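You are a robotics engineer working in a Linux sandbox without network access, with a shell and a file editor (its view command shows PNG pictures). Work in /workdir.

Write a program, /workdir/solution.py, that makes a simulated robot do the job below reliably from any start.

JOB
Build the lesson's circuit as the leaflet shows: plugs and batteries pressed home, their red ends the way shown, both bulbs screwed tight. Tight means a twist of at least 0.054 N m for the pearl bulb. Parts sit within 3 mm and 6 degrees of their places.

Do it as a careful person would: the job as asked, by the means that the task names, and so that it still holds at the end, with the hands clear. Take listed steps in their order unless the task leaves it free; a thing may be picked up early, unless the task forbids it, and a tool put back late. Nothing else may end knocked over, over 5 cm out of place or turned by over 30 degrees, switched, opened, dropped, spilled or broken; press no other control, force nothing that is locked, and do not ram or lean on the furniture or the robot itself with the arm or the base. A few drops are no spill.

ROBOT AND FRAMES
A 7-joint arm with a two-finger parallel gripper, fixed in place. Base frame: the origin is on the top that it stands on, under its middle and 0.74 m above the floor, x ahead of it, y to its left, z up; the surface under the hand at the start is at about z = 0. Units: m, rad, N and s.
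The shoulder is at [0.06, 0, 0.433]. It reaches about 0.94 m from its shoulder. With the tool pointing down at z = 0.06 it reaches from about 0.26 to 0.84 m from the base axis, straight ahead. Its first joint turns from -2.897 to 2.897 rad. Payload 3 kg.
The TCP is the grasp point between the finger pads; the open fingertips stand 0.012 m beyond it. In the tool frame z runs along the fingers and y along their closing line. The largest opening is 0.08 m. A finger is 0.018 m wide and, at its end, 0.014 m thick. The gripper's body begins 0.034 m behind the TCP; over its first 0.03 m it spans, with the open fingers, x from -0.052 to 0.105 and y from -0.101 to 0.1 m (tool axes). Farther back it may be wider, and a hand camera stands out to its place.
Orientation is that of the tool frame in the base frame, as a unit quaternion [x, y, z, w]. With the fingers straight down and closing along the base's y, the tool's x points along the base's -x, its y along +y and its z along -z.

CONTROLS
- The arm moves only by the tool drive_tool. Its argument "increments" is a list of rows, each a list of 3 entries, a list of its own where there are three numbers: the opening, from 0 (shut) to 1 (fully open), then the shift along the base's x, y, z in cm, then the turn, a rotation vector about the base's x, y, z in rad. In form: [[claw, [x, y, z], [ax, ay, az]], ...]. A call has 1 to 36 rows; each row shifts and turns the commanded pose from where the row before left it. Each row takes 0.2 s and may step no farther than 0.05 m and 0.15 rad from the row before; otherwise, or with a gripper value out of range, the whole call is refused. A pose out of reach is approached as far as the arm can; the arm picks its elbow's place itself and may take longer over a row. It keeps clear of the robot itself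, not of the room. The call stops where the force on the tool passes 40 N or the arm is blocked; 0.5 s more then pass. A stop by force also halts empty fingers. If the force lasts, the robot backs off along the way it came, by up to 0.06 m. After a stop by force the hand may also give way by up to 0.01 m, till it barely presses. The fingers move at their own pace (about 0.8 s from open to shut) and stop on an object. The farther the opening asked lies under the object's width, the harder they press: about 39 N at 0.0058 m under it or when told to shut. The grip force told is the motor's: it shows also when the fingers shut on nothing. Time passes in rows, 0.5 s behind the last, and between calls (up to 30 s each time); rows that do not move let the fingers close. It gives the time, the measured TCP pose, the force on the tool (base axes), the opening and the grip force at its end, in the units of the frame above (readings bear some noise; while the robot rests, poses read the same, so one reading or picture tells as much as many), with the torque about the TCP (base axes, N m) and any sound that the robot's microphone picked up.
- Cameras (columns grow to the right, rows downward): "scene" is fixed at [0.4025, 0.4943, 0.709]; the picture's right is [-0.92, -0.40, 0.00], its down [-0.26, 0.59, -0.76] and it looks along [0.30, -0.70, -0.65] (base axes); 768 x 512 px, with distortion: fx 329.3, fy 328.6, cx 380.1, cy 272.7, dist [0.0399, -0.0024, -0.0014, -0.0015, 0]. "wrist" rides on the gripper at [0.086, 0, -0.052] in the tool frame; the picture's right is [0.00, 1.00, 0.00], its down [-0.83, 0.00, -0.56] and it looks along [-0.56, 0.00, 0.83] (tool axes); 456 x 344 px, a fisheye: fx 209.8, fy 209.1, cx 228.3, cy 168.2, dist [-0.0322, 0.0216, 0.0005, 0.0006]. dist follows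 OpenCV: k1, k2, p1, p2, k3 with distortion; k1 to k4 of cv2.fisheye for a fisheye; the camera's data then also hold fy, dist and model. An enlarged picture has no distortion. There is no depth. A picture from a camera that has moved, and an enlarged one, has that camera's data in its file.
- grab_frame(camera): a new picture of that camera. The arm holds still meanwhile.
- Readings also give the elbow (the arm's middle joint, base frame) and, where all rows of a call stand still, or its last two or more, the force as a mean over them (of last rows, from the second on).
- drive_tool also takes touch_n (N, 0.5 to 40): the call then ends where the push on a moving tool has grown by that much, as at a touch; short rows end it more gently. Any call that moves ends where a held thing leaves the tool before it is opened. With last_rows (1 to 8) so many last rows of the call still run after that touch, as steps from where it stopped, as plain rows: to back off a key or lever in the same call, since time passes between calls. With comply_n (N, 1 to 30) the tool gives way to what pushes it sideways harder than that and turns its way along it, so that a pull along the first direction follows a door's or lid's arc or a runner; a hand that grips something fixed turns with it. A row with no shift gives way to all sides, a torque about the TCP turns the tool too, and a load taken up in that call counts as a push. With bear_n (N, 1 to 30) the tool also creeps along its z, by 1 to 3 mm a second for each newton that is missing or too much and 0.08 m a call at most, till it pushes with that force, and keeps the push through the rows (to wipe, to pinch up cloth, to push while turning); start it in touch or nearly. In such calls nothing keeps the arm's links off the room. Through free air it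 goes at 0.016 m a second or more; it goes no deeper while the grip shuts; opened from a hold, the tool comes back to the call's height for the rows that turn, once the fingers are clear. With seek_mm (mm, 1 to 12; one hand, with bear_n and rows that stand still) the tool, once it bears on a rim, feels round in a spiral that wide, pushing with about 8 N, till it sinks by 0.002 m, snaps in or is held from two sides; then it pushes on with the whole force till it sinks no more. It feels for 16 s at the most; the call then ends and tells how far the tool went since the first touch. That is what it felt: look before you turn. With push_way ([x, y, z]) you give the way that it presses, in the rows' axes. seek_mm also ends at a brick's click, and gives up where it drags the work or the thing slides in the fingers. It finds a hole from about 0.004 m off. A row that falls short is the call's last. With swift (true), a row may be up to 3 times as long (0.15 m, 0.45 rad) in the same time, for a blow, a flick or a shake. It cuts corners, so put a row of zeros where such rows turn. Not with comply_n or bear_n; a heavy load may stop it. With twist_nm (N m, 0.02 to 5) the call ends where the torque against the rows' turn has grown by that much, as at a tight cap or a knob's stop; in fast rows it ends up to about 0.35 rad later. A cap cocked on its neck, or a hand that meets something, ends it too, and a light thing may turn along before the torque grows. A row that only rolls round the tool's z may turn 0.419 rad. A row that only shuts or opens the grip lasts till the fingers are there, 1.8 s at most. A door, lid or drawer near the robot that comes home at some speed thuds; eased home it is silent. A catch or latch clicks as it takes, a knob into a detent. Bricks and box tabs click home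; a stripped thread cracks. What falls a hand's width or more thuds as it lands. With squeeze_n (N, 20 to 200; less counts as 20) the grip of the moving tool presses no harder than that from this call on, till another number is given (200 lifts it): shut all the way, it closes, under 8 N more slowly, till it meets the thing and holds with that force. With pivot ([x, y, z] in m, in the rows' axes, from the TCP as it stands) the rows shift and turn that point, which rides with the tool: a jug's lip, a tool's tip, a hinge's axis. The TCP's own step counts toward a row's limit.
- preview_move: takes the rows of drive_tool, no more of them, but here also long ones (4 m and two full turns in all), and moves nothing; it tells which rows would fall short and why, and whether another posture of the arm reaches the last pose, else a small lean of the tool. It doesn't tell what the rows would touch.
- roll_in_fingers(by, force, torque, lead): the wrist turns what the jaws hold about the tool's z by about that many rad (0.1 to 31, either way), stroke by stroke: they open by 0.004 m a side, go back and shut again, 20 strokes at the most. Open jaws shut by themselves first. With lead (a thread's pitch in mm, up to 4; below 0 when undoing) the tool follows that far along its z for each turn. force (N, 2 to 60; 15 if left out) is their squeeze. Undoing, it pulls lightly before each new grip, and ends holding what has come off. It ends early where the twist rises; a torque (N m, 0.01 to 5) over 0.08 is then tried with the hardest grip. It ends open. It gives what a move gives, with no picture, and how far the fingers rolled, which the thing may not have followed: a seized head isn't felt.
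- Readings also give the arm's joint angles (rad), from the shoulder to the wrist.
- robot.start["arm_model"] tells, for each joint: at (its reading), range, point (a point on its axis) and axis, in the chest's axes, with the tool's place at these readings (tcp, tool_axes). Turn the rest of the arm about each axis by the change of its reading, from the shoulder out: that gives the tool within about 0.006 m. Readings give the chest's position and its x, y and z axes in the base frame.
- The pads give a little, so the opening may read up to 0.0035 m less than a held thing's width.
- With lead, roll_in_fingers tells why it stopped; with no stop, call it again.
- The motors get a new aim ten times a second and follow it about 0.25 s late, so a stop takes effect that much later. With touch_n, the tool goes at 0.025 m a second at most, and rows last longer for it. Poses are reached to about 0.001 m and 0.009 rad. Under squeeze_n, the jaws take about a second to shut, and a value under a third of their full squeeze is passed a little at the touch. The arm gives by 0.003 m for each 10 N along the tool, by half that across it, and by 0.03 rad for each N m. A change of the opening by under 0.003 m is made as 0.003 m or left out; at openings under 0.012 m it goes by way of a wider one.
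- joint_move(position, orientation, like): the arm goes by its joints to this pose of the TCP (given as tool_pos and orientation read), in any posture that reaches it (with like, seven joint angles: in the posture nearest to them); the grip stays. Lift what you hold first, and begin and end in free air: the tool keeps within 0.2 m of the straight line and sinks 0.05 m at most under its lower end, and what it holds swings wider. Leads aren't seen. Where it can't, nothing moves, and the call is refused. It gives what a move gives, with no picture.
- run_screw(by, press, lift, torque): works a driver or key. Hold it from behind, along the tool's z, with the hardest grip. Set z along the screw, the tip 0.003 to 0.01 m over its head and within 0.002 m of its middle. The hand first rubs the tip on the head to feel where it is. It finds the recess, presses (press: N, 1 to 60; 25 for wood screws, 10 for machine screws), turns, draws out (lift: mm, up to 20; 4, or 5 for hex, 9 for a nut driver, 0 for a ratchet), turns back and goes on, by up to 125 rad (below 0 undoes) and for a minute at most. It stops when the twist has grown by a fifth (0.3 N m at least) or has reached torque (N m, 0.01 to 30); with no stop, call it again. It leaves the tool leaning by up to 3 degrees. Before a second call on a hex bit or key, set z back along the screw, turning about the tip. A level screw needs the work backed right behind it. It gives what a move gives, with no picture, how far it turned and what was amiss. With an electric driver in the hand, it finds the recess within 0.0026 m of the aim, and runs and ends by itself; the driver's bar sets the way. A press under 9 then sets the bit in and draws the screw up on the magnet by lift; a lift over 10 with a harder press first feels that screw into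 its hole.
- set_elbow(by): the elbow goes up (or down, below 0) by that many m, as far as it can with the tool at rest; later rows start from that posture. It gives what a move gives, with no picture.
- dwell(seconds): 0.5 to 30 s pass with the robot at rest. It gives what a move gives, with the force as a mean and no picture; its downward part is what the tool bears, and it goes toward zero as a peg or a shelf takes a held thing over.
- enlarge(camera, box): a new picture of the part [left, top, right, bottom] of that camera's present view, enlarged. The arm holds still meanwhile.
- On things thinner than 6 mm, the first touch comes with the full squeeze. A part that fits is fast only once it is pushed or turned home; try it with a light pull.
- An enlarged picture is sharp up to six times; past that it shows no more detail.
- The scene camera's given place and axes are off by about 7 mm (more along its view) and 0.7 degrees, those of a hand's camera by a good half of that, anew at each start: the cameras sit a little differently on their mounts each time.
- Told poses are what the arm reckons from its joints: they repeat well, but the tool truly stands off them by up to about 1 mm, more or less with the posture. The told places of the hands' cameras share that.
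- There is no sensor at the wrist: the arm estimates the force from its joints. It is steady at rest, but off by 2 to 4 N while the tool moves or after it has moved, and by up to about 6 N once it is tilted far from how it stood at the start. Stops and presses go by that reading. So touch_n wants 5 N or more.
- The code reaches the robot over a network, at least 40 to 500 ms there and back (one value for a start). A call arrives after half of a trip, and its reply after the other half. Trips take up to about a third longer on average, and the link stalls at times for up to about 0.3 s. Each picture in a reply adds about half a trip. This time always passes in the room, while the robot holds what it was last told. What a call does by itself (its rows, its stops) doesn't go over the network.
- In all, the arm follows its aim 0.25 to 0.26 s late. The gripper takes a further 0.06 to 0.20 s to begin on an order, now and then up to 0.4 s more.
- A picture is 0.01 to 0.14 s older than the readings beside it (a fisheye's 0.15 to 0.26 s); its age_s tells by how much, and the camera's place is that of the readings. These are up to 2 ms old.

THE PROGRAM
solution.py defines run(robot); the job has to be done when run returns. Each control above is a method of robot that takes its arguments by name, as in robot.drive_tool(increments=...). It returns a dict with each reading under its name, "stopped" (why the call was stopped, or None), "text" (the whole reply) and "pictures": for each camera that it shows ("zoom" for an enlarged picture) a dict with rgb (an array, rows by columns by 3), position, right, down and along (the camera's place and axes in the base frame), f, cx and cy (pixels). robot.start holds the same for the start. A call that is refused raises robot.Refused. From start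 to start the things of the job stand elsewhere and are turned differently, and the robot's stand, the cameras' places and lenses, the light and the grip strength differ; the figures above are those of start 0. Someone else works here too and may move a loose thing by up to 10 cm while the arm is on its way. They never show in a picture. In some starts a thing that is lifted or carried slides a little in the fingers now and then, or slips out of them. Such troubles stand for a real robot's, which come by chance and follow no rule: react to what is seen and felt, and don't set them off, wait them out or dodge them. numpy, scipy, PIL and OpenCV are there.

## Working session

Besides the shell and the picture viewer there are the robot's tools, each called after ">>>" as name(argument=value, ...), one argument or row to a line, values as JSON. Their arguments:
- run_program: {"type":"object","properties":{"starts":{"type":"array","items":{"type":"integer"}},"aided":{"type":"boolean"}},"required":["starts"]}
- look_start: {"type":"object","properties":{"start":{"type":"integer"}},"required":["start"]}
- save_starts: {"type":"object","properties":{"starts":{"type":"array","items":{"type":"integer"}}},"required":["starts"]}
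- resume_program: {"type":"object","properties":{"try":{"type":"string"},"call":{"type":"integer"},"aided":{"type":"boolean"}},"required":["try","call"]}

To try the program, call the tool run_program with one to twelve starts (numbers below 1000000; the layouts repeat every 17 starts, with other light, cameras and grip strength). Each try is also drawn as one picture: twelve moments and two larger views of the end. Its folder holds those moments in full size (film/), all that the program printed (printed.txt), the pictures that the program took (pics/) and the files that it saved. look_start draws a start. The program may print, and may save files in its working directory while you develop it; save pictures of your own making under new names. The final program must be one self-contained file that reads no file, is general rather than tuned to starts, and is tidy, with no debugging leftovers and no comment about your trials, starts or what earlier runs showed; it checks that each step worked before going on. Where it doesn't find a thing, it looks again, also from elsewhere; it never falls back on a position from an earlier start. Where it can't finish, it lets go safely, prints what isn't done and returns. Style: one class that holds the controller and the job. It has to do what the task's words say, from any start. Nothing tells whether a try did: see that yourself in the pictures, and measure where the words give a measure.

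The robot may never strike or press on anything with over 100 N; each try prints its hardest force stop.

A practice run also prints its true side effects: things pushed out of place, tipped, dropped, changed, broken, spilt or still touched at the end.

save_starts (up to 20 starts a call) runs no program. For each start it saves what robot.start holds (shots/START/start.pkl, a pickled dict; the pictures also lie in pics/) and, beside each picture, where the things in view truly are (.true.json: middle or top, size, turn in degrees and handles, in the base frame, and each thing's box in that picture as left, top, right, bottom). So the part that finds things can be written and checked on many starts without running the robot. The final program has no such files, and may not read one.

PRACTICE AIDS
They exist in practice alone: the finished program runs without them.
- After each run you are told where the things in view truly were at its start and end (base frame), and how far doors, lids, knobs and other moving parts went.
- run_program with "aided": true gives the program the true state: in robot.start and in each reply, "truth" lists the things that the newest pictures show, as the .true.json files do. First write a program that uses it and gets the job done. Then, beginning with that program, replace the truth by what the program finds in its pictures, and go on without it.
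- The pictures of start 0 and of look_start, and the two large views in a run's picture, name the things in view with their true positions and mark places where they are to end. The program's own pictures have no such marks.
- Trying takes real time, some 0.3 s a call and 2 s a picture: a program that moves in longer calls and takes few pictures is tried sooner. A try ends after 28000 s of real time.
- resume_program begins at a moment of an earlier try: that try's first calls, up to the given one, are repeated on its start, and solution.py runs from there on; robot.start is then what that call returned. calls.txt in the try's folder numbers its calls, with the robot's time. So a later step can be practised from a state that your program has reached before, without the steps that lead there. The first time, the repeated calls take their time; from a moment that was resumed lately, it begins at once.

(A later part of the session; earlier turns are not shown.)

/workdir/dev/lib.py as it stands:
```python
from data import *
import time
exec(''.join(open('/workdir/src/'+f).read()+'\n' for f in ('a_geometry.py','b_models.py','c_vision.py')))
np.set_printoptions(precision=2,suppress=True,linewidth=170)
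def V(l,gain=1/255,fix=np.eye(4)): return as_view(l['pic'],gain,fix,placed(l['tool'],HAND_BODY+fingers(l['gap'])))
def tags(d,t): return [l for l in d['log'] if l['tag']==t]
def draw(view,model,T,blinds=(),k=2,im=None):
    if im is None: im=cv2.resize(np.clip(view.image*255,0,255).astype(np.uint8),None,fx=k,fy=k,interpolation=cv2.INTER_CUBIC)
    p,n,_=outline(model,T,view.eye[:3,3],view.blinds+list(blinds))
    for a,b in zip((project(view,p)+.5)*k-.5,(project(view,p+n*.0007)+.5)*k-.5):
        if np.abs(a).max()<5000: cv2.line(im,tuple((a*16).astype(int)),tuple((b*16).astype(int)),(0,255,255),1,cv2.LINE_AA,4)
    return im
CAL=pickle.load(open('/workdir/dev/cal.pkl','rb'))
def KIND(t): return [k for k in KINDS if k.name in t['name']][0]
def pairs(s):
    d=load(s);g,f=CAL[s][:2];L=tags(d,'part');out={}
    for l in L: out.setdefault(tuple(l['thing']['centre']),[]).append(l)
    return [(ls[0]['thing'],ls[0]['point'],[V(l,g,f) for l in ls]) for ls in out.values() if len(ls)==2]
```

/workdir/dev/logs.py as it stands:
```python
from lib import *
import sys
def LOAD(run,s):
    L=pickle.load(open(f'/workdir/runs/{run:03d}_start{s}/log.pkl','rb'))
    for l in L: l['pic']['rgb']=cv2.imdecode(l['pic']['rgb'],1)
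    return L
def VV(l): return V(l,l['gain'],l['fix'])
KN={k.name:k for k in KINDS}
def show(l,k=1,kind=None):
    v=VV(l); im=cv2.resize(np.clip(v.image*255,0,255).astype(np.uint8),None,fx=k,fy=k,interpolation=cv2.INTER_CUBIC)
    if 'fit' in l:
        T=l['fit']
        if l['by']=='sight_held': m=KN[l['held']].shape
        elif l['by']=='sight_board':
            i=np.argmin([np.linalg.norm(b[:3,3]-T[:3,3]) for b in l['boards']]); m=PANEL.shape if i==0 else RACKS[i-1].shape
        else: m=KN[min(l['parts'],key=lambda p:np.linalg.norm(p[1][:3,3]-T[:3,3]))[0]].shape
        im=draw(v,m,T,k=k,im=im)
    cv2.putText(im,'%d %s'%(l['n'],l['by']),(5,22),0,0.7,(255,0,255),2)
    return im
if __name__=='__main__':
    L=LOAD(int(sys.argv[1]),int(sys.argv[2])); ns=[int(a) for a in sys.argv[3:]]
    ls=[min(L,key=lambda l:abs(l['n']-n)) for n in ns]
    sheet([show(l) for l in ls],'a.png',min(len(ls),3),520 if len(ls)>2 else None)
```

```bash
cd /workdir && grep -v "^\[.*inspect.*lead 0\.[1-9]" runs/024_start2/trace.txt | cut -c1-210 | sed -n '1,260p'
```

```text
[43 53s] chart [-340.    0.]
[43 53s] chart [340.   0.]
[50 64s] inspect [ 422. -122.] [('white lamp', [149.4, -162.9, 11.1], [0.0, 1.0, -0.0], 5.7)] lead 1.54
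[58 82s] inspect [-310. -218.] [('resistor', [67.2, 571.3, 10.5], [-0.0, -1.0, 0.0], 7.6)] lead 1.53
[65 98s] inspect [-412.   80.] [('resistor', [380.5, 672.3, 10.6], [-0.0, 1.0, 0.0], 6.1)] lead 1.43
[71 114s] inspect [-320.  -62.] [('fuse', [235.4, 585.0, 31.7], [0.0, 0.0, 1.0], 9.3)] lead 1.41
[77 126s] inspect [ 254. -118.] [('yellow lamp', [172.4, 5.3, 32.1], [-0.0, -0.0, 1.0], 6.7)] lead 1.41
[84 144s] inspect [254. -52.] [('buzzer', [235.2, 5.2, 32.1], [-0.0, -0.0, 1.0], 6.7)] lead 1.42
[92 163s] inspect [-326.   66.] [('link', [362.6, 584.9, 31.5], [-0.0, 0.0, 1.0], 5.9)] lead 1.39
[99 180s] inspect [-232.    4.] [('push switch', [299.4, 492.8, 31.4], [-0.0, -0.0, 1.0], 5.7)] lead 1.39
[106 195s] inspect [-404.    4.] [('link', [287.4, 674.4, 10.5], [-0.0, -1.0, 0.0], 5.8)] lead 1.38
[113 211s] inspect [-416.  -90.] [('link', [189.1, 682.4, 10.4], [0.0, -1.0, 0.0], 6.8)] lead 1.29
[120 227s] inspect [-220.  -64.] [('diode', [235.4, 492.9, 31.8], [0.0, -0.0, 1.0], 3.8)] lead 1.25
[126 239s] inspect [-206.  120.] [] lead 1.24
[135 259s] inspect [298.  78.] [('battery', [362.5, -41.7, 29.3], [-0.0, -0.17, 0.99], 3.2)] lead 1.20
[141 274s] inspect [214. 126.] [] lead 1.18
[149 293s] inspect [412. -48.] [('bulb', [229.6, -155.6, 8.2], [-0.98, -0.0, 0.19], 5.2)] lead 1.16
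[156 308s] inspect [352.  16.] [('battery', [299.3, -87.1, 28.9], [-0.0, -0.05, 1.0], 3.1)] lead 1.16
[163 321s] inspect [156. 130.] [] lead 1.14
[170 336s] inspect [-82. 132.] [] lead 1.08
[176 349s] inspect [-100.  130.] [] lead 1.08
[185 370s] inspect [410.  28.] [('bulb', [312.7, -154.1, 8.1], [-0.98, -0.0, 0.19], 3.8)] lead 1.07
[185 370s] PICK push switch w54 v0 at [299.4 492.8  44.4] arm 0.2 
[191 384s]    confirm agree 0.73 n 154 moved [ 0.  -0.1 -0.1 -0.5 -1.4  0.1]
[194 389s]    lower left 0.4 F [-0.2  1.5 -0.5]
[198 394s]    held agree 0.81 gap 53.0 change [-1.  -0.9  0.4 -1.3  7.9 -0.5]
[198 394s] PUT entry v0 at [380.3 364.4  56.7] arm 0.0
[202 400s]    held agree 0.85 gap 53.0 change [ 0.1  0.2 -0.3 -0.5 -2.9  1.2]
[203 400s]    board agree 0.88 n 199 moved [ 0.1  0.2 -0.2 -0.5  0.6  1.1]
[205 403s]       drive_tool z 58.7 F [-1.2  1.9  1.1] gap 53.0 stopped in row 3: the force on the tool changed by as much as was aske []   
[205 403s]    lower left 2.5 F [-1.2  1.9  1.1]
[207 406s] PRESS push switch
[207 406s]    fastening v0 arm 0.2
[213 415s]    confirm agree 0.76 n 148 moved [-1.5  0.5  0.8  0.7 -4.6 -2.1]
[215 419s]    lower left -0.3 F [ 0.3  2.2 -0.5]
[223 426s]       drive_tool z 58.6 F [-2.1  1.6 11. ] gap 24.0 None []  snap 
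[224 427s]    push True steps 8 peak 14 above home -0.5
[225 428s] PICK fuse w54 v0 at [235.4 585.   44.7] arm 0.0 
[229 434s]    confirm agree 0.69 n 191 moved [ 0.1  0.1 -0.1  0.5  0.3 -0.6]
[231 439s]    lower left 0.3 F [-1.4  0.5 -0.7]
[235 443s]    held agree 0.72 gap 53.0 change [-0.5  0.3  0.4 -1.   1.2  1.8]
[235 443s] PUT entry v0 at [376.7 147.2  56.8] arm 0.4
[241 452s]    held agree 0.91 gap 53.0 change [ 1.1 -0.9 -0.2  1.7 -1.9 -1.3]
[242 452s]    board agree 0.88 n 186 moved [ 0.3  0.1 -0.2  0.5  0.2  0.2]
[244 455s]    lower left 2.1 F [-1.5  1.   5.4]
[246 459s] PRESS fuse
[246 459s]    fastening v0 arm 0.4
[251 466s]    confirm agree 0.85 n 191 moved [-0.2  0.5  0.  -1.4 -0.5 -0.1]
[253 470s]    lower left 0.1 F [-0.4  2.   0.3]
[260 476s]       drive_tool z 58.8 F [-2.7  3.1 10. ] gap 24.2 None []  snap 
[261 477s]    push True steps 7 peak 15 above home -0.2
[262 478s] PICK link w54 ^0 at [362.6 584.9  41. ] arm 0.3 
[270 499s]    confirm agree 0.84 n 127 moved [-0.2 -0.1 -0.1 -0.4 -0.   0. ]
[272 504s]    lower left 0.2 F [0.  1.  0.5]
[276 508s]    held agree 0.94 gap 53.0 change [-0.3 -0.8  0.4  1.5 14.8  3.6]
[276 508s] PUT home v0 at [322.7 345.3  46.3] arm 0.0
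[281 514s]    held agree 0.91 gap 53.0 change [ 0.   0.2 -0.4  1.6 -1.5 -0. ]
[282 514s]    board agree 0.94 n 238 moved [ 0.1 -0.1 -0.2  0.3  0.5  0.1]
[283 517s]       drive_tool z 68.0 F [-0.8  1.1  0.8] gap 0.0 stopped in row 1: the held thing left the tool; the commanded pose is  []   
Trying again: the link slipped out of the fingers.
[287 522s] !! truth circuit panel [0.293, 0.243, 0.021] tilt 0 yaw -92.0
[287 522s] !! truth push switch plug [0.383, 0.348, 0.034] tilt 0 yaw -92.0
[287 522s] !! truth fuse plug [0.377, 0.132, 0.029] tilt 0 yaw 88.0
[287 522s] !! truth link plug [0.324, 0.329, 0.037] tilt 4 yaw -92.0
[287 522s]    refind True agree 0.72
[294 531s]    standing link 7.7 agree 0.88
[294 531s] PRESS link
[294 531s]    fastening v0 arm 0.1
[298 538s]    confirm agree 0.81 n 127 moved [-0.8 -1.3  0.3  2.5 -1.  40. ]
[300 541s]    lower left -0.2 F [0.6 2.8 1.5]
[307 547s]       drive_tool z 58.7 F [ 0.3  4.6 11.7] gap 24.2 None []  snap 
[308 548s]    push True steps 7 peak 17 above home -0.3
[309 550s] PICK white lamp w20 v25 at [ 169.7 -176.3   26.8] arm 3.5 slide
[315 563s]    confirm agree 0.84 n 128 moved [-0.1  0.4  0.  -1.   0.4 -0.9]
[317 567s]    lower left 0.4 F [ 0.3  1.6 -1. ]
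[321 572s]    held agree 0.84 gap 18.9 change [ 0.3  0.5 -0.   6.  -1.2 10.1]
[321 572s] PUT patch v24 at [182.2 614.4  50.3] arm 0.3
[327 590s]    lower left 0.3 F [-1.1  0.7  5. ]
[332 596s] !! truth white lamp plug [0.185, 0.59, 0.033] tilt 90 yaw -90.0
[336 603s] inspect [-345.3 -119.8] [('white lamp', [182.0, 589.6, 32.9], [-0.0, -1.0, -0.0], 6.4)] lead 0.00
[336 603s] PICK white lamp w54 ^55 at [171.3 589.6  40.4] arm 0.2 
[340 614s]    confirm agree 0.77 n 136 moved [ 0.1 -0.1 -0.   0.7  0.7  1.4]
[342 618s]    lower left -0.7 F [-2.6 -0.3  2.1]
[346 622s]    held agree 0.78 gap 53.2 change [-0.7  0.4  0.6  4.1 -3.4 -1.1]
[346 622s] PUT entry v34 at [313.2 240.8  53.8] arm 0.8
[352 632s]    held agree 0.62 gap 53.2 change [ -0.3  -0.3   0.1  -1.9 -95.2   1. ]
[353 632s]    board agree 0.85 n 139 moved [ 0.4 -0.3 -0.1 -0.1  0.5  1. ]
[355 636s]       drive_tool z 62.7 F [-1.4 -0.3  1.6] gap 53.2 stopped in row 3: the force on the tool changed by as much as was aske []   
[355 636s]    lower left 8.5 F [-1.4 -0.3  1.6]
[356 640s]       drive_tool z 62.4 F [-1.2  1.2 -0.5] gap 53.2 stopped in row 2: the force on the tool passed its limit at 40 N (the  [-2.3  3.3 -0.3]   
[359 642s]    held agree 0.70 gap 53.2 change [ -1.6  -0.5   1.2  -2.4 -27.   -0. ]
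[360 642s]    board agree 0.83 n 148 moved [ 0.4 -0.4 -0.2  0.1  0.4  1. ]
[362 645s]       drive_tool z 62.4 F [-0.6  1.2  1. ] gap 53.2 stopped in row 3: the force on the tool changed by as much as was aske []   
[362 645s]    lower left 7.7 F [-0.6  1.2  1. ]
[363 649s]       drive_tool z 62.0 F [-1.9  2.1  1.2] gap 53.2 stopped in row 2: the force on the tool passed its limit at 40 N (the  [-3.4  3.  -0.1]   
Trying again: the white lamp does not go into its holes.
[364 650s] PUT rack v27 at [307.6 584.7  44. ] arm 0.2
[371 661s]    held agree 0.61 gap 53.2 change [-1.9  0.3 -0.1 -2.  39.6  0.7]
[372 661s]    board agree 0.63 n 230 moved [-0.2 -0.2 -0.4 -0.3  0.1 -0.6]
[374 664s]       drive_tool z 57.7 F [ 1.1  1.8 -0.8] gap 53.2 stopped in row 3: the force on the tool changed by as much as was aske []   
[374 664s]    lower left 15.5 F [ 1.1  1.8 -0.8]
[378 683s] !! truth diode plug [0.231, 0.497, 0.03] tilt 0 yaw -90.0
[378 683s]    held agree 0.65 gap 53.2 change [-0.   0.1 -0.4 -2.2 26.4  2. ]
[383 690s]    refind True agree 0.78
[383 690s]    board agree 0.78 n 384 moved [-6.2  2.6 -0.  -0.1 -0.2  5.7]
Trying again: a board has moved.
[383 690s] PUT patch ^38 at [282.7 602.3  50.4] arm 0.2
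[387 702s]    lower left 0.1 F [-2.8  1.1 -0.1]
[392 708s] !! truth white lamp plug [0.29, 0.603, 0.033] tilt 90 yaw -90.0
[396 714s] inspect [-359.9  -14.9] [('white lamp', [286.1, 601.8, 32.5], [-0.0, -1.0, -0.0], 6.5)] lead 0.00
[396 714s] PICK white lamp w54 v30 at [279.6 601.8  43.8] arm 0.3 
[402 727s]    confirm agree 0.76 n 138 moved [ 0.6 -0.2  0.1 -0.1  1.  -1.1]
[404 731s]    lower left -0.6 F [-1.7  1.5 -0.6]
[408 736s]    held agree 0.82 gap 53.2 change [ -0.5  -0.7   0.4  -1.6 -15.8  -3.1]
[408 736s] PUT rack ^60 at [155.7 494.6  38.8] arm 0.6
[414 746s]    held agree 0.80 gap 53.2 change [ -1.7   0.5   0.4  -0.6 -50.9   8.1]
[415 746s]    board agree 0.93 n 87 moved [ 0.1 -0.2 -0.5 -0.1 -0.4  1.5]
[417 749s]    lower left 0.1 F [-2.  -0.5  2.6]
[419 752s] PICK white lamp w54 v0 at [166.3 495.3  41.5] arm 0.1 
[425 760s]    confirm agree 0.87 n 132 moved [ 0.4 -1.3 -0.  -1.1 -1.5  2.9]
[427 764s]    lower left 0.0 F [ 0.1  2.6 -0.5]
[431 769s]    held agree 0.86 gap 53.2 change [-0.2 -0.8  0.4  1.9 -5.6  3.8]
[431 769s] PUT home ^0 at [320.7 240.2  45.8] arm 0.5
[439 781s]    held agree 0.74 gap 53.2 change [-1.8  1.3  0.3 -2.9 13.8 -4.4]
[440 781s]    board agree 0.70 n 264 moved [ 0.1 -0.1 -0.2 -0.6  0.6  0.3]
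[442 784s]    lower left 1.7 F [-1.3  1.1  5.8]
[447 788s]       drive_tool z 46.3 F [-4.5  1.6 11.3] gap 53.2 None []  snap 
[448 789s]    push True steps 5 peak 14 above home 0.3
[450 792s] PICK yellow lamp w54 v34 at [179.9   5.3  42.8] arm 3.5 
[455 800s]    confirm agree 0.75 n 129 moved [-0.   0.9  0.1  0.4  2.  -1.3]
[457 804s]    lower left 0.6 F [ 0.6  2.2 -1.8]
[461 809s]    held agree 0.86 gap 53.2 change [-0.5  0.4  1.3 -5.7 50.1  0.1]
[461 809s] PUT rack v37 at [302.1 588.2  43.4] arm 0.2
[468 820s]    held agree 0.71 gap 53.2 change [  0.1  -0.   -0.5  -0.  -31.9  -0.9]
[469 820s]    board agree 0.54 n 319 moved [-0.1 -0.3 -0.2 -0.3 -0.3  2. ]
[471 824s]    lower left 0.2 F [ 0.4  2.2 -1.4]
[473 828s] PICK yellow lamp w54 v0 at [292.7 587.8  41.5] arm 0.3 
[481 839s]    confirm agree 0.80 n 132 moved [ 0.4 -1.1 -0.1  0.4 -2.3  4.3]
[483 843s]    lower left -0.8 F [-0.1  3.  -1.1]
[487 848s]    held agree 0.76 gap 53.2 change [-0.7 -0.9  0.7  0.1  7.6  1.1]
[487 848s] PUT home v0 at [319.  152.1  45.6] arm 0.8
[493 858s]    held agree 0.76 gap 53.0 change [-0.9  1.2  3.2 -1.1 20.7 -2.7]
[494 858s]    board agree 0.76 n 194 moved [ 0.1  0.2 -0.2 -0.1  0.2  0.5]
[497 862s]    lower left 2.3 F [-2.6  2.8  4.5]
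[503 867s]       drive_tool z 48.4 F [-2.8  3.5 12. ] gap 53.0 None []  snap 
[504 868s]    push True steps 6 peak 13 above home -0.3
[506 871s] PICK resistor w54 ^44 at [ 61.7 567.4  17.3] arm 0.5 
[512 884s]    confirm agree 0.82 n 107 moved [-0.3  0.1 -0.1 -2.   2.9  0.7]
[514 888s]    lower left -0.2 F [-0.8 -0.9  0.7]
[518 893s]    held agree 0.84 gap 53.2 change [-0.3  0.   0.5 -1.7  2.7  0.9]
[518 893s] PUT entry v45 at [258.6 331.   49.5] arm 1.3
[525 904s]    held agree 0.82 gap 53.2 change [ -1.4  -0.4   0.6   1.5 -96.5  -0.6]
[526 904s]    board agree 0.80 n 1766 moved [ 0.  -0.5 -0.1  0.3  0.9  0.3]
[528 908s]       drive_tool z 58.5 F [-2.6  0.7  1.5] gap 53.2 stopped in row 3: the force on the tool changed by as much as was aske []   
[528 908s]    lower left 8.8 F [-2.6  0.7  1.5]
[529 916s]       drive_tool z 58.1 F [-3.2  1.   0.7] gap 53.2 stopped in row 2: the force on the tool passed its limit at 40 N (the  [-2.1  3.7 -0.3]   
[532 918s]    held agree 0.79 gap 53.2 change [  2.3  -0.4  -0.6   0.1 116.9   1.4]
[533 918s]    board agree 0.85 n 1958 moved [ 0.1 -0.3 -0.1  0.4  0.7  0.1]
[535 922s]       drive_tool z 52.4 F [-3.  -1.   2.9] gap 53.2 stopped in row 4: the force on the tool changed by as much as was aske []   
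[535 922s]    lower left 2.5 F [-3.  -1.   2.9]
[537 925s] PRESS resistor
[537 925s]    fastening v0 arm 0.2
[543 933s]    confirm agree 0.72 n 172 moved [ 0.4  0.   1.  -0.2  2.6  0. ]
[546 938s]    lower left -0.1 F [-0.5  0.9 -1.1]
[555 945s]       drive_tool z 57.9 F [-7.9  1.2 14.7] gap 24.6 None []  snap 
[556 946s]    push True steps 9 peak 18 above home -1.0
[557 948s] PICK diode w54 v0 at [229.5 495.3  41.2] arm 0.0 
[561 952s]    confirm agree 0.59 n 167 moved [ 0.  -0.5 -0.1  0.8  1.6 -2.6]
[563 956s]    lower left 0.0 F [-1.4  2.4 -0.2]
[567 962s]    held agree 0.62 gap 53.2 change [-0.4  0.6  0.2  0.6  7.3  1.2]
[567 962s] PUT home v0 at [263.  243.5  45.3] arm 0.7
[572 967s]    held agree 0.71 gap 53.2 change [-0.2  0.2 -0.1 -0.1 -2.5 -1.6]
[573 967s]    board agree 0.82 n 95 moved [-0.1 -0.3 -0.1 -0.5  0.1  0.3]
[575 970s]       drive_tool z 55.4 F [-1.4  2.1  0.5] gap 53.2 stopped in row 3: the force on the tool changed by as much as was aske []   
[575 970s]    lower left 3.3 F [-1.4  2.1  0.5]
[576 979s]       drive_tool z 49.4 F [ 1.   1.8 -0.4] gap 53.2 stopped in row 2: it sank and bears again, or is held from two sides;  [ 0.2 -0.3 -5.3]   
[580 982s]       drive_tool z 45.7 F [-1.8 -0.3 12.2] gap 53.2 None []  snap 
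[581 983s]    push True steps 4 peak 15 above home 0.6
[583 987s] PICK link w54 v0 at [189.1 682.4  19.9] arm 0.1 
[587 1001s]    confirm agree 0.80 n 111 moved [-0.7 -0.1 -0.1 -3.2  1.9 -2.2]
[590 1006s]    lower left 0.2 F [-0.3  1.7 -1.9]
[594 1011s]    held agree 0.78 gap 53.2 change [-0.4 -0.5  0.3 -0.1  2.5 -0.7]
[594 1011s] PUT patch v0 at [179.9 485.1  44.1] arm 0.0
[597 1022s]    lower left 0.7 F [ 0.3  1.9 -0.2]
[602 1028s] !! truth link plug [0.189, 0.486, 0.033] tilt 90 yaw -90.0
[606 1034s] inspect [-240.8 -120.1] [('link', [180.7, 484.6, 32.6], [-0.0, -1.0, -0.0], 4.1)] lead 0.00
[606 1034s] PICK link w54 ^50 at [170.7 484.6  41. ] arm 0.3 
[610 1052s]    confirm agree 0.89 n 111 moved [-0.2  0.  -0.1  0.3 -0.8 -0.4]
[612 1056s]    lower left 0.1 F [-2.3  1.   0.6]
[616 1060s]    held agree 0.93 gap 53.2 change [-0.4  0.6  0.7  2.5 28.4 -3.8]
[616 1060s] PUT rack v41 at [302.3 588.5  42.1] arm 0.2
[622 1070s]    held agree 0.75 gap 53.2 change [ -0.   -0.4   0.5  -3.4 -14.4   1. ]
[623 1070s]    board agree 0.41 n 882 moved [-0.  -1.1 -0.3 -1.2 -0.7  1.7]
[626 1074s]    lower left 0.1 F [ 0.7  2.2 -3. ]
[628 1078s] PICK link w54 ^4 at [293.5 587.8  41.5] arm 0.2 
[636 1094s]    confirm agree 0.83 n 126 moved [ 0.1 -1.7 -0.1 -0.2 -0.3 -1.2]
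[638 1098s]    lower left -0.2 F [-1.1  2.1  1. ]
[642 1103s]    held agree 0.91 gap 53.2 change [-1.2 -0.6  0.8  0.4  9.8  2.2]
[642 1103s] PUT home ^4 at [260.1 154.3  46.2] arm 1.0
[648 1112s]    held agree 0.94 gap 53.2 change [-1.5  0.9 -0.2 -3.9  7.7 -5.2]
[649 1112s]    board agree 0.79 n 140 moved [ 0.  -0.1  0.  -0.4  0.1  0.3]
[652 1116s]       drive_tool z 60.2 F [-0.6  2.6  0.6] gap 53.2 stopped in row 4: the force on the tool changed by as much as was aske []   
[652 1116s]    lower left 6.9 F [-0.6  2.6  0.6]
[653 1120s]       drive_tool z 50.6 F [-2.7  2.  -1. ] gap 53.2 stopped in row 2: it sank and bears again, or is held from two sides;  [-0.1  0.1 -5.1]   
[657 1123s]       drive_tool z 46.2 F [-1.2  2.5 11.1] gap 53.2 None []  snap 
[658 1124s]    push True steps 4 peak 12 above home -0.1
[660 1128s] PICK resistor w54 ^10 at [379.8 673.8  20. ] arm 0.6 
[666 1141s]    confirm agree 0.84 n 190 moved [ 0.3  0.1 -0.1 -1.5 -1.7  3.8]
[668 1145s]    lower left -0.0 F [-0.5  2.2 -0.5]
[672 1150s]    held agree 0.89 gap 53.2 change [-0.4  0.6  0.4 -3.6  3.4 -1.7]
[672 1150s] PUT patch v10 at [167.8 608.7  46.5] arm 0.2
[676 1163s]    lower left 0.6 F [-1.6  1.5 -0.9]
[681 1168s] !! truth resistor plug [0.169, 0.597, 0.033] tilt 90 yaw 180.0
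[684 1173s] inspect [-360.6 -135.5] [('resistor', [167.9, 603.7, 32.6], [-0.0, 1.0, 0.0], 7.1)] lead 0.00
[684 1173s] PICK resistor w54 v39 at [167.9 609.8  39.9] arm 0.3 
[688 1186s]    confirm agree 0.90 n 176 moved [ 0.1 -0.2 -0.1  3.2 -0.2  0.5]
[690 1190s]    lower left 0.4 F [-1.6  4.1  0.6]
[694 1195s]    held agree 0.91 gap 53.5 change [-0.1 -0.5  0.1 -1.4 -6.  -5.2]
[694 1195s] PUT entry ^50 at [199.9 332.5  49. ] arm 0.6
[701 1206s]    held agree 0.91 gap 53.5 change [-0.1  1.4 -0.9  0.8 -2.6  1.9]
[702 1206s]    board agree 0.97 n 87 moved [-0.1 -0.4 -0.2 -0.3 -0.2  1. ]
[704 1209s]       drive_tool z 51.3 F [-2.3  0.   1.5] gap 53.5 stopped in row 4: the force on the tool changed by as much as was aske []   
[704 1209s]    lower left 3.1 F [-2.3  0.   1.5]
[706 1212s] PRESS resistor
[706 1212s]    fastening v0 arm 0.3
[711 1219s]    confirm agree 0.75 n 172 moved [  0.7   0.1   0.   -0.7   4.1 -17.2]
[713 1223s]    lower left 0.1 F [-0.6  1.2 -0.9]
[721 1230s]       drive_tool z 58.4 F [-5.9  2.4 11. ] gap 24.0 None []  snap 
[722 1230s]    push True steps 8 peak 16 above home -0.3
[723 1232s] PICK buzzer w54 v0 at [235.2   5.2  41.6] arm 2.2 
[728 1240s]    confirm agree 0.75 n 177 moved [-0.2  0.5  0.  -0.4  1.8 -1.1]
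[730 1243s]    lower left 0.1 F [-0.8  1.2  0.2]
[734 1248s]    held agree 0.74 gap 53.0 change [ 0.1  0.6 -0.3  0.5  0.5  1.5]
[734 1248s] PUT home v0 at [204.8 245.4  45.4] arm 0.8
[739 1254s]    held agree 0.74 gap 53.0 change [-0.1  0.   0.9  2.2  2.3 -0.7]
[740 1254s]    board agree 0.74 n 85 moved [ 0.1  0.  -0.1  0.2  0.1  0.1]
[742 1257s]       drive_tool z 58.9 F [1.1 2.7 1.2] gap 53.0 stopped in row 4: the force on the tool changed by as much as was aske []   
[742 1257s]    lower left 5.7 F [1.1 2.7 1.2]
[743 1264s]       drive_tool z 49.9 F [-0.7  1.7 -1.2] gap 53.0 stopped in row 2: it sank and bears again, or is held from two sides;  [ 0.4 -0.6 -5.2]   
[747 1267s]       drive_tool z 46.0 F [-0.4  2.  12.8] gap 53.0 None []  snap 
[748 1268s]    push True steps 4 peak 13 above home -0.2
[750 1272s] PICK link w20 ^20 at [285.3 676.9  19.4] arm 0.3 
[755 1282s]    confirm agree 0.78 n 110 moved [ 0.2  0.  -0.1  0.9 -0.4  2.1]
[757 1286s]    lower left 0.6 F [-2.4  2.2  0.4]
[761 1291s]    held agree 0.84 gap 19.1 change [ -1.1   0.7   1.2   5.4 -11.9   2.5]
[761 1291s] PUT patch ^20 at [169.6 603.7  45. ] arm 0.2
[766 1305s]    lower left -0.3 F [0.2 1.3 0. ]
[771 1312s] !! truth link plug [0.163, 0.601, 0.033] tilt 90 yaw 135.0
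[775 1318s] inspect [-360.1 -134.7] [('link', [167.7, 605.5, 32.7], [0.0, 1.0, 0.0], 3.8)] lead 0.00
[775 1318s] PICK link w54 v44 at [174.2 612.   41.9] arm 0.3 
[780 1331s]    confirm agree 0.83 n 127 moved [-0.5 -0.2 -0.2  0.4  0.3 -5.1]
[782 1335s]       drive_tool z 57.8 F [ 0.3  2.2 -0.3] gap 60.9 stopped in row 3: the force on the tool changed by as much as was aske []   
[782 1335s]    lower left 16.0 F [ 0.3  2.2 -0.3]
Trying again: the link did not let the fingers past.
[786 1341s] !! truth link plug [0.209, 0.557, 0.033] tilt 90 yaw 132.0
[786 1341s]    refind False agree 0.85
[789 1344s] chart [-359.2 -136.1]
[796 1353s] inspect [-311.2  -86.1] [('link', [214.0, 560.5, 32.7], [-0.0, 1.0, 0.0], 4.9)] lead 1.37
[796 1353s] PICK link w54 v29 at [218.8 564.9  44. ] arm 0.2 
[801 1371s]    confirm agree 0.74 n 135 moved [-0.1  0.2 -0.1 -0.3  0.4 -1.5]
```

```bash
cd /workdir && grep -v "^\[.*inspect.*lead 0\.[1-9]" runs/024_start2/trace.txt | cut -c1-210 | sed -n '280,360p'; cd dev; python logs.py 24 2 346 352 359 518 525 532
```

```text
[850 1439s]    push True steps 5 peak 15 above home -0.3
[852 1442s] PICK bulb w28 ^12 at [ 235.2 -157.5   14.4] arm 1.9 
[857 1481s]    confirm agree 0.75 n 93 moved [0.2 0.2 0.  0.  0.1 3.7]
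[859 1485s]    lower left 0.5 F [-0.5  1.8  0.5]
[863 1490s]    held agree 0.32 gap 27.1 change [-0.   0.1  0.3  3.4 10.2  2.6]
[863 1490s] PUT patch ^2 at [164.7 602.1  38.5] arm 0.3
[869 1527s]    lower left 0.4 F [-1.1  1.4  1.8]
[874 1533s] !! truth pearl bulb [0.164, 0.604, 0.029] tilt 79 yaw 150.0
[878 1538s] inspect [-359.7 -135.6] [('bulb', [167.1, 606.6, 30.2], [-0.98, -0.0, 0.19], 3.4)] lead 0.00
[878 1538s] PICK bulb w17 v38 at [168.  607.6  39.8] arm 0.3 
[885 1576s]    confirm agree 0.66 n 71 moved [ 0.2  0.4 -0.   0.3 -0.2  0.4]
[887 1582s]    lower left 0.1 F [1.2 2.2 1.2]
[891 1586s]    held agree 0.71 gap 14.5 change [0.3 0.5 0.4 0.3 0.9 0.1]
[891 1586s] PUT entry ^40 at [328.8 246.7  74.3] arm 0.3
[897 1597s]    held agree 0.68 gap 14.5 change [ 0.5 -0.6  1.   0.1  0.4  0.1]
[898 1597s]    board agree 0.86 n 91 moved [ 0.5 -0.1 -0.3 -0.6 -0.1  0.8]
[900 1600s]       drive_tool z 75.3 F [0.2 2.5 0.2] gap 14.5 stopped in row 3: the force on the tool changed by as much as was aske []   
[900 1600s]    lower left 0.9 F [0.2 2.5 0.2]
[902 1603s] SCREW
[902 1603s]    fastening v0 arm 0.3
[906 1608s]    confirm agree 0.84 n 75 moved [ 0.1 -0.5  1.   0.3 -0.2 10.4]
[908 1612s]    lower left -0.2 F [-0.4  1.2 -0.8]
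[910 1684s]       roll_in_fingers z 70.5 F [ 0.   1.6 -0.7] gap 25.1 the twist at the wrist rose to the torque asked for []   14.992
[911 1696s]       roll_in_fingers z 70.3 F [-0.6  0.6 -0.9] gap 25.1 the twist at the wrist rose to the torque asked for []   0.035
[912 1698s] PICK bulb w26 v0 at [ 308.1 -154.2   14.1] arm 0.8 
[916 1727s]    confirm agree 0.60 n 70 moved [  0.   -0.6   0.   -0.2  -0.5 -18. ]
[918 1731s]    lower left -0.3 F [-0.4  1.4 -1. ]
[922 1736s]    held agree 0.61 gap 25.7 change [ 0.2 -0.2  0.3  6.3  0.5 -9.2]
[922 1736s] PUT patch v0 at [164.1 607.2  37.3] arm 0.3
[925 1765s]       joint_move z 335.5 F [0.5 2.  0.9] gap 13.9 the held thing left the tool; the commanded pose is now the measured o []  thud 
Trying again: a move was stopped: the held thing left the tool; the commanded pose is now the measured one.
[925 1765s] PUT patch v0 at [175.7 483.4  37.3] arm 0.4
Trying again: the bulb slipped out of the fingers.
[929 1793s] !! truth pearl bulb [0.428, 0.246, 0.007] tilt 79 yaw 178.0
[929 1793s] chart [-176.9    4.2]
[938 1806s] inspect [ 3.1 90.2] [] lead 1.19
[947 1827s] inspect [ 47.1 130.2] [] lead 1.12
[953 1839s] inspect [ 29.1 130.2] [] lead 1.11
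[959 1851s] inspect [ -4.9 130.2] [('bulb', [426.5, 240.3, 8.1], [-0.98, 0.0, 0.19], 3.6)] lead 1.11
Trying again: the bulb cannot be gripped.
[962 1862s] chart [ -2.6 134.6]
[968 1869s] inspect [101.4 130.6] [] lead 1.15
[980 1894s] inspect [ 83.4 130.6] [('link', [426.1, 179.4, 30.4], [-0.07, -0.03, -1.0], 1.8)] lead 1.15
[992 1919s] inspect [119.4 130.6] [('link', [424.5, 119.5, 31.8], [-0.1, 0.02, -0.99], 2.0)] lead 1.14
[998 1930s] inspect [ 65.4 130.6] [] lead 1.14
[1004 1942s] inspect [-72.6 130.6] [] lead 1.07
[1010 1955s] inspect [-54.6 130.6] [] lead 1.06
[1023 1981s] inspect [-36.6 130.6] [('link', [424.3, 289.7, 16.0], [-0.01, -0.02, -1.0], 1.5)] lead 1.05
[1029 1994s] inspect [-18.6 130.6] [('bulb', [426.6, 240.4, 8.1], [-0.98, -0.06, 0.19], 3.2)] lead 1.04
Trying again: the bulb cannot be gripped.
[1032 2005s] chart [ -2.8 134.8]
[1044 2026s] inspect [121.2 128.8] [('link', [422.2, 141.2, 20.2], [-0.01, -0.89, -0.46], 1.5)] lead 1.12
[1052 2042s] inspect [ 83.2 134.8] [] lead 1.05
[1058 2054s] inspect [-18.8 130.8] [('bulb', [426.3, 240.2, 8.2], [-0.98, -0.0, 0.19], 3.7)] lead 1.05
Trying again: the bulb cannot be gripped.
[1061 2065s] chart [ -2.5 134.5]
[1074 2087s] inspect [119.5 130.5] [('link', [420.7, 132.1, 18.2], [-0.05, 0.17, -0.98], 1.6)] lead 1.15
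[1081 2102s] inspect [-36.5 130.5] [] lead 1.05
[1088 2116s] inspect [-18.5 130.5] [('bulb', [426.2, 240.2, 8.2], [-0.95, 0.23, 0.19], 3.5)] lead 1.04
Trying again: the bulb cannot be gripped.
[1091 2127s] chart [ -2.5 134.4]
[1098 2137s] inspect [119.5 130.4] [] lead 1.14
[1106 2153s] inspect [  9.5 130.4] [('bulb', [426.5, 240.3, 8.1], [-0.98, -0.08, 0.19], 3.3)] lead 1.09
Trying again: the bulb cannot be gripped.
[1109 2163s] chart [ -2.7 134.6]
[1115 2171s] inspect [-16.7 130.6] [('bulb', [426.6, 240.4, 8.3], [-0.98, -0.03, 0.19], 3.0)] lead 1.05
Trying again: the bulb cannot be gripped.
[1118 2182s] chart [ -2.8 134.8]
[1124 2189s] inspect [-16.8 130.8] [('bulb', [426.5, 240.1, 8.2], [-0.98, 0.04, 0.19], 3.4)] lead 1.05
Trying again: the bulb cannot be gripped.
[1127 2200s] chart [ -2.4 134.7]
[1135 2211s] inspect [-18.4 130.7] [('bulb', [426.6, 240.2, 8.3], [-0.98, 0.0, 0.19], 2.8)] lead 1.04
Trying again: the bulb cannot be gripped.
[1138 2222s] chart [ -2.5 134.8]
[1146 2234s] inspect [-16.5 130.8] [('bulb', [426.4, 240.4, 8.2], [-0.96, -0.19, 0.19], 3.3)] lead 1.04
Trying again: the bulb cannot be gripped.
[1149 2245s] chart [ -2.7 134.6]
[1155 2253s] inspect [-16.7 130.6] [('bulb', [426.5, 240.3, 8.2], [-0.98, -0.0, 0.19], 3.7)] lead 1.05
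Trying again: the bulb cannot be gripped.
[1158 2264s] chart [ -2.6 134.6]
[1164 2272s] inspect [-16.6 130.6] [('bulb', [426.6, 240.3, 8.1], [-0.95, 0.24, 0.19], 3.0)] lead 1.05
```

View /workdir/pics/a.png

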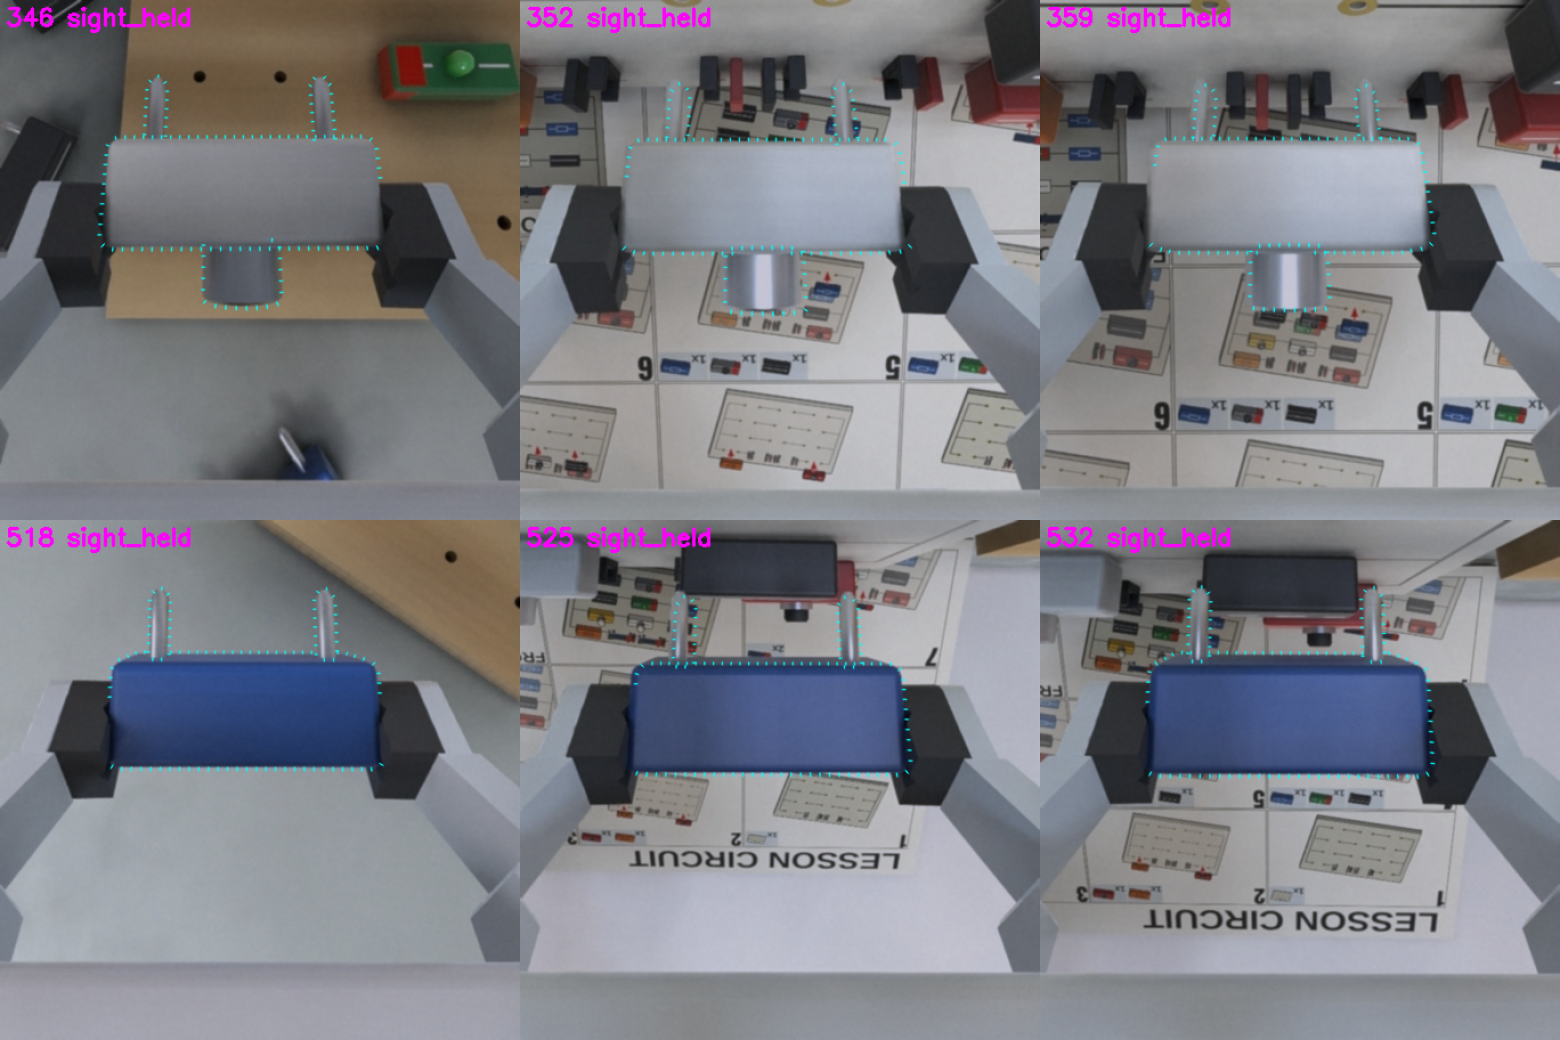

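```bash
cd /workdir && grep -n -A8 "SHOVE" runs/024_start10/trace.txt runs/024_start6/trace.txt | cut -c1-230; echo; grep -n -B14 -A8 "did not snap" runs/024_start10/trace.txt | cut -c1-210 | head -90; grep -n "40 N" runs/024_start2/calls.txt | head -3 | cut -c1-900
```

```text
runs/024_start10/trace.txt:28:[236 548s] SHOVE v0 [322.8  40.6  40. ] [39.7 -4.5  0. ]
runs/024_start10/trace.txt-29-[241 566s]    lower left 0.2 F [-0.8  0.2  0.9]
runs/024_start10/trace.txt-30-[242 568s]       drive_tool z 40.8 F [-1.7  1.  -0.4] gap 0.0 stopped in row 6: the force on the tool changed by as much as was aske []   
runs/024_start10/trace.txt-31-[243 569s]    went [ 9.7 -1.2 -0.3]
runs/024_start10/trace.txt-32-[247 575s] !! truth circuit panel [0.275, 0.099, 0.021] tilt 0 yaw -95.0
runs/024_start10/trace.txt-33-[247 575s]    refind True agree 0.80
runs/024_start10/trace.txt-34-[269 608s] PICK push switch w54 v0 at [301.2 343.7  45.1] arm 0.1 
runs/024_start10/trace.txt-35-[273 616s]    confirm agree 0.74 n 156 moved [ 0.2 -0.2 -0.1 -0.2 -1.8 -1.9]
runs/024_start10/trace.txt-36-[275 620s]    lower left 0.8 F [-0.6  1.8  1.4]
--
runs/024_start6/trace.txt:242:[789 1310s] SHOVE v19 [ 192.3 -110.6   16.5] [59.8 -5.2  0. ]
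runs/024_start6/trace.txt-243-[795 1342s]    lower left 0.5 F [ 0.   1.4 -1.3]
runs/024_start6/trace.txt-244-[797 1346s]    went [56.3 -4.1  0.4]
runs/024_start6/trace.txt-245-[802 1353s] !! truth pearl bulb [0.273, -0.106, 0.007] tilt 79 yaw -69.0
runs/024_start6/trace.txt-246-[806 1360s] inspect [405.9 -22. ] [('bulb', [267.3, -106.3, 7.9], [-0.98, -0.04, 0.19], 4.8)] lead 0.00
runs/024_start6/trace.txt-247-[806 1360s] PICK bulb w28 ^2 at [ 272.7 -107.8   14.2] arm 1.2 
runs/024_start6/trace.txt-248-[813 1398s]    confirm agree 0.52 n 86 moved [-0.   0.6  0.  -0.1  0.3 23.8]
runs/024_start6/trace.txt-249-[815 1401s]    lower left 0.2 F [-0.9  1.7 -1.2]
runs/024_start6/trace.txt-250-[819 1406s]    held agree 0.62 gap 27.0 change [-0.  -0.4 -0.1 -4.3  0.4 -3. ]

213-[770 1540s]    held agree 0.89 gap 53.0 change [-0.4  0.4  0.4 -1.1 38.8  3.2]
214-[770 1540s] PUT entry ^47 at [191.1  17.8  52.3] arm 3.9
215-[776 1555s]    held agree 0.98 gap 53.0 change [ -1.4  -0.5  -0.1   0.3 -32.2  -2.1]
216-[777 1555s]    board agree 0.75 n 61 moved [-0.1 -0.2  0.1 -0.1  0.1  0.8]
217-[780 1560s]    lower left 1.2 F [-1.2  3.3  4.8]
218-[782 1564s] PRESS link
219-[782 1564s]    fastening ^49 arm 3.7
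220-[786 1569s]    confirm agree 0.98 n 124 moved [-0.3 -1.  -0.3  0.4 -0.   0.1]
221-[789 1574s]       drive_tool z 78.6 F [-0.5  1.3  1. ] gap 23.6 None [] arm can: row 3 (row 3: the arm would meet the robot's body; short by 0.003 m and 0.0 rad)
222-joints allow a turn about the tool's z of: [0.873, -1.047]
223-chest position: [-0.0, -0.0, 0.433]
224-chest axes: [[1.0, 0.0, 0.0], [0.0, 1.0, 0.0], [0.0, 0.0, 1.0]]  
225-[789 1574s]    lower left 9.1 F [-0.5  1.3  1. ]
226-[799 1587s]    push False steps 9 peak 1 above home 37.0
227:Trying again: the link did not snap in.
228-[806 1599s]    refind False agree 0.51
229-[812 1609s]    standing link 8.7 agree 0.87
230-[812 1609s] PRESS link
231-[812 1609s]    fastening ^49 arm 3.7
232-[816 1615s]    confirm agree 0.98 n 124 moved [-0.  -0.7 -0.5  0.4  0.3  1.2]
233-[818 1619s]       drive_tool z 76.2 F [0.1 1.5 1.2] gap 23.9 None [] arm can: row 4 (row 4: the arm would meet the robot's body; short by 0.003 m and 0.0 rad)
234-joints allow a turn about the tool's z of: [0.873, -1.047]
235-chest position: [-0.0, -0.0, 0.433]
236-chest axes: [[1.0, 0.0, 0.0], [0.0, 1.0, 0.0], [0.0, 0.0, 1.0]]  
237-[818 1619s]    lower left 6.5 F [0.1 1.5 1.2]
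238-[828 1633s]    push False steps 9 peak 6 above home 26.7
239:Trying again: the link did not snap in.
240-[834 1643s]    refind False agree 0.51
241-[843 1658s]    standing link 8.9 agree 0.82
242-[843 1658s] PRESS link
243-[843 1658s]    fastening ^49 arm 3.8
244-[848 1666s]    confirm agree 0.97 n 124 moved [ 1.  -0.6 -0.9  0.5  2.7  1.1]
245-[850 1671s]    lower left 0.6 F [-0.3  1.7  3.5]
246-[856 1678s]       drive_tool z 60.5 F [-1.   1.7 13.5] gap 23.9 None []  snap 
247-[857 1680s]    push True steps 6 peak 14 above home 0.1
```

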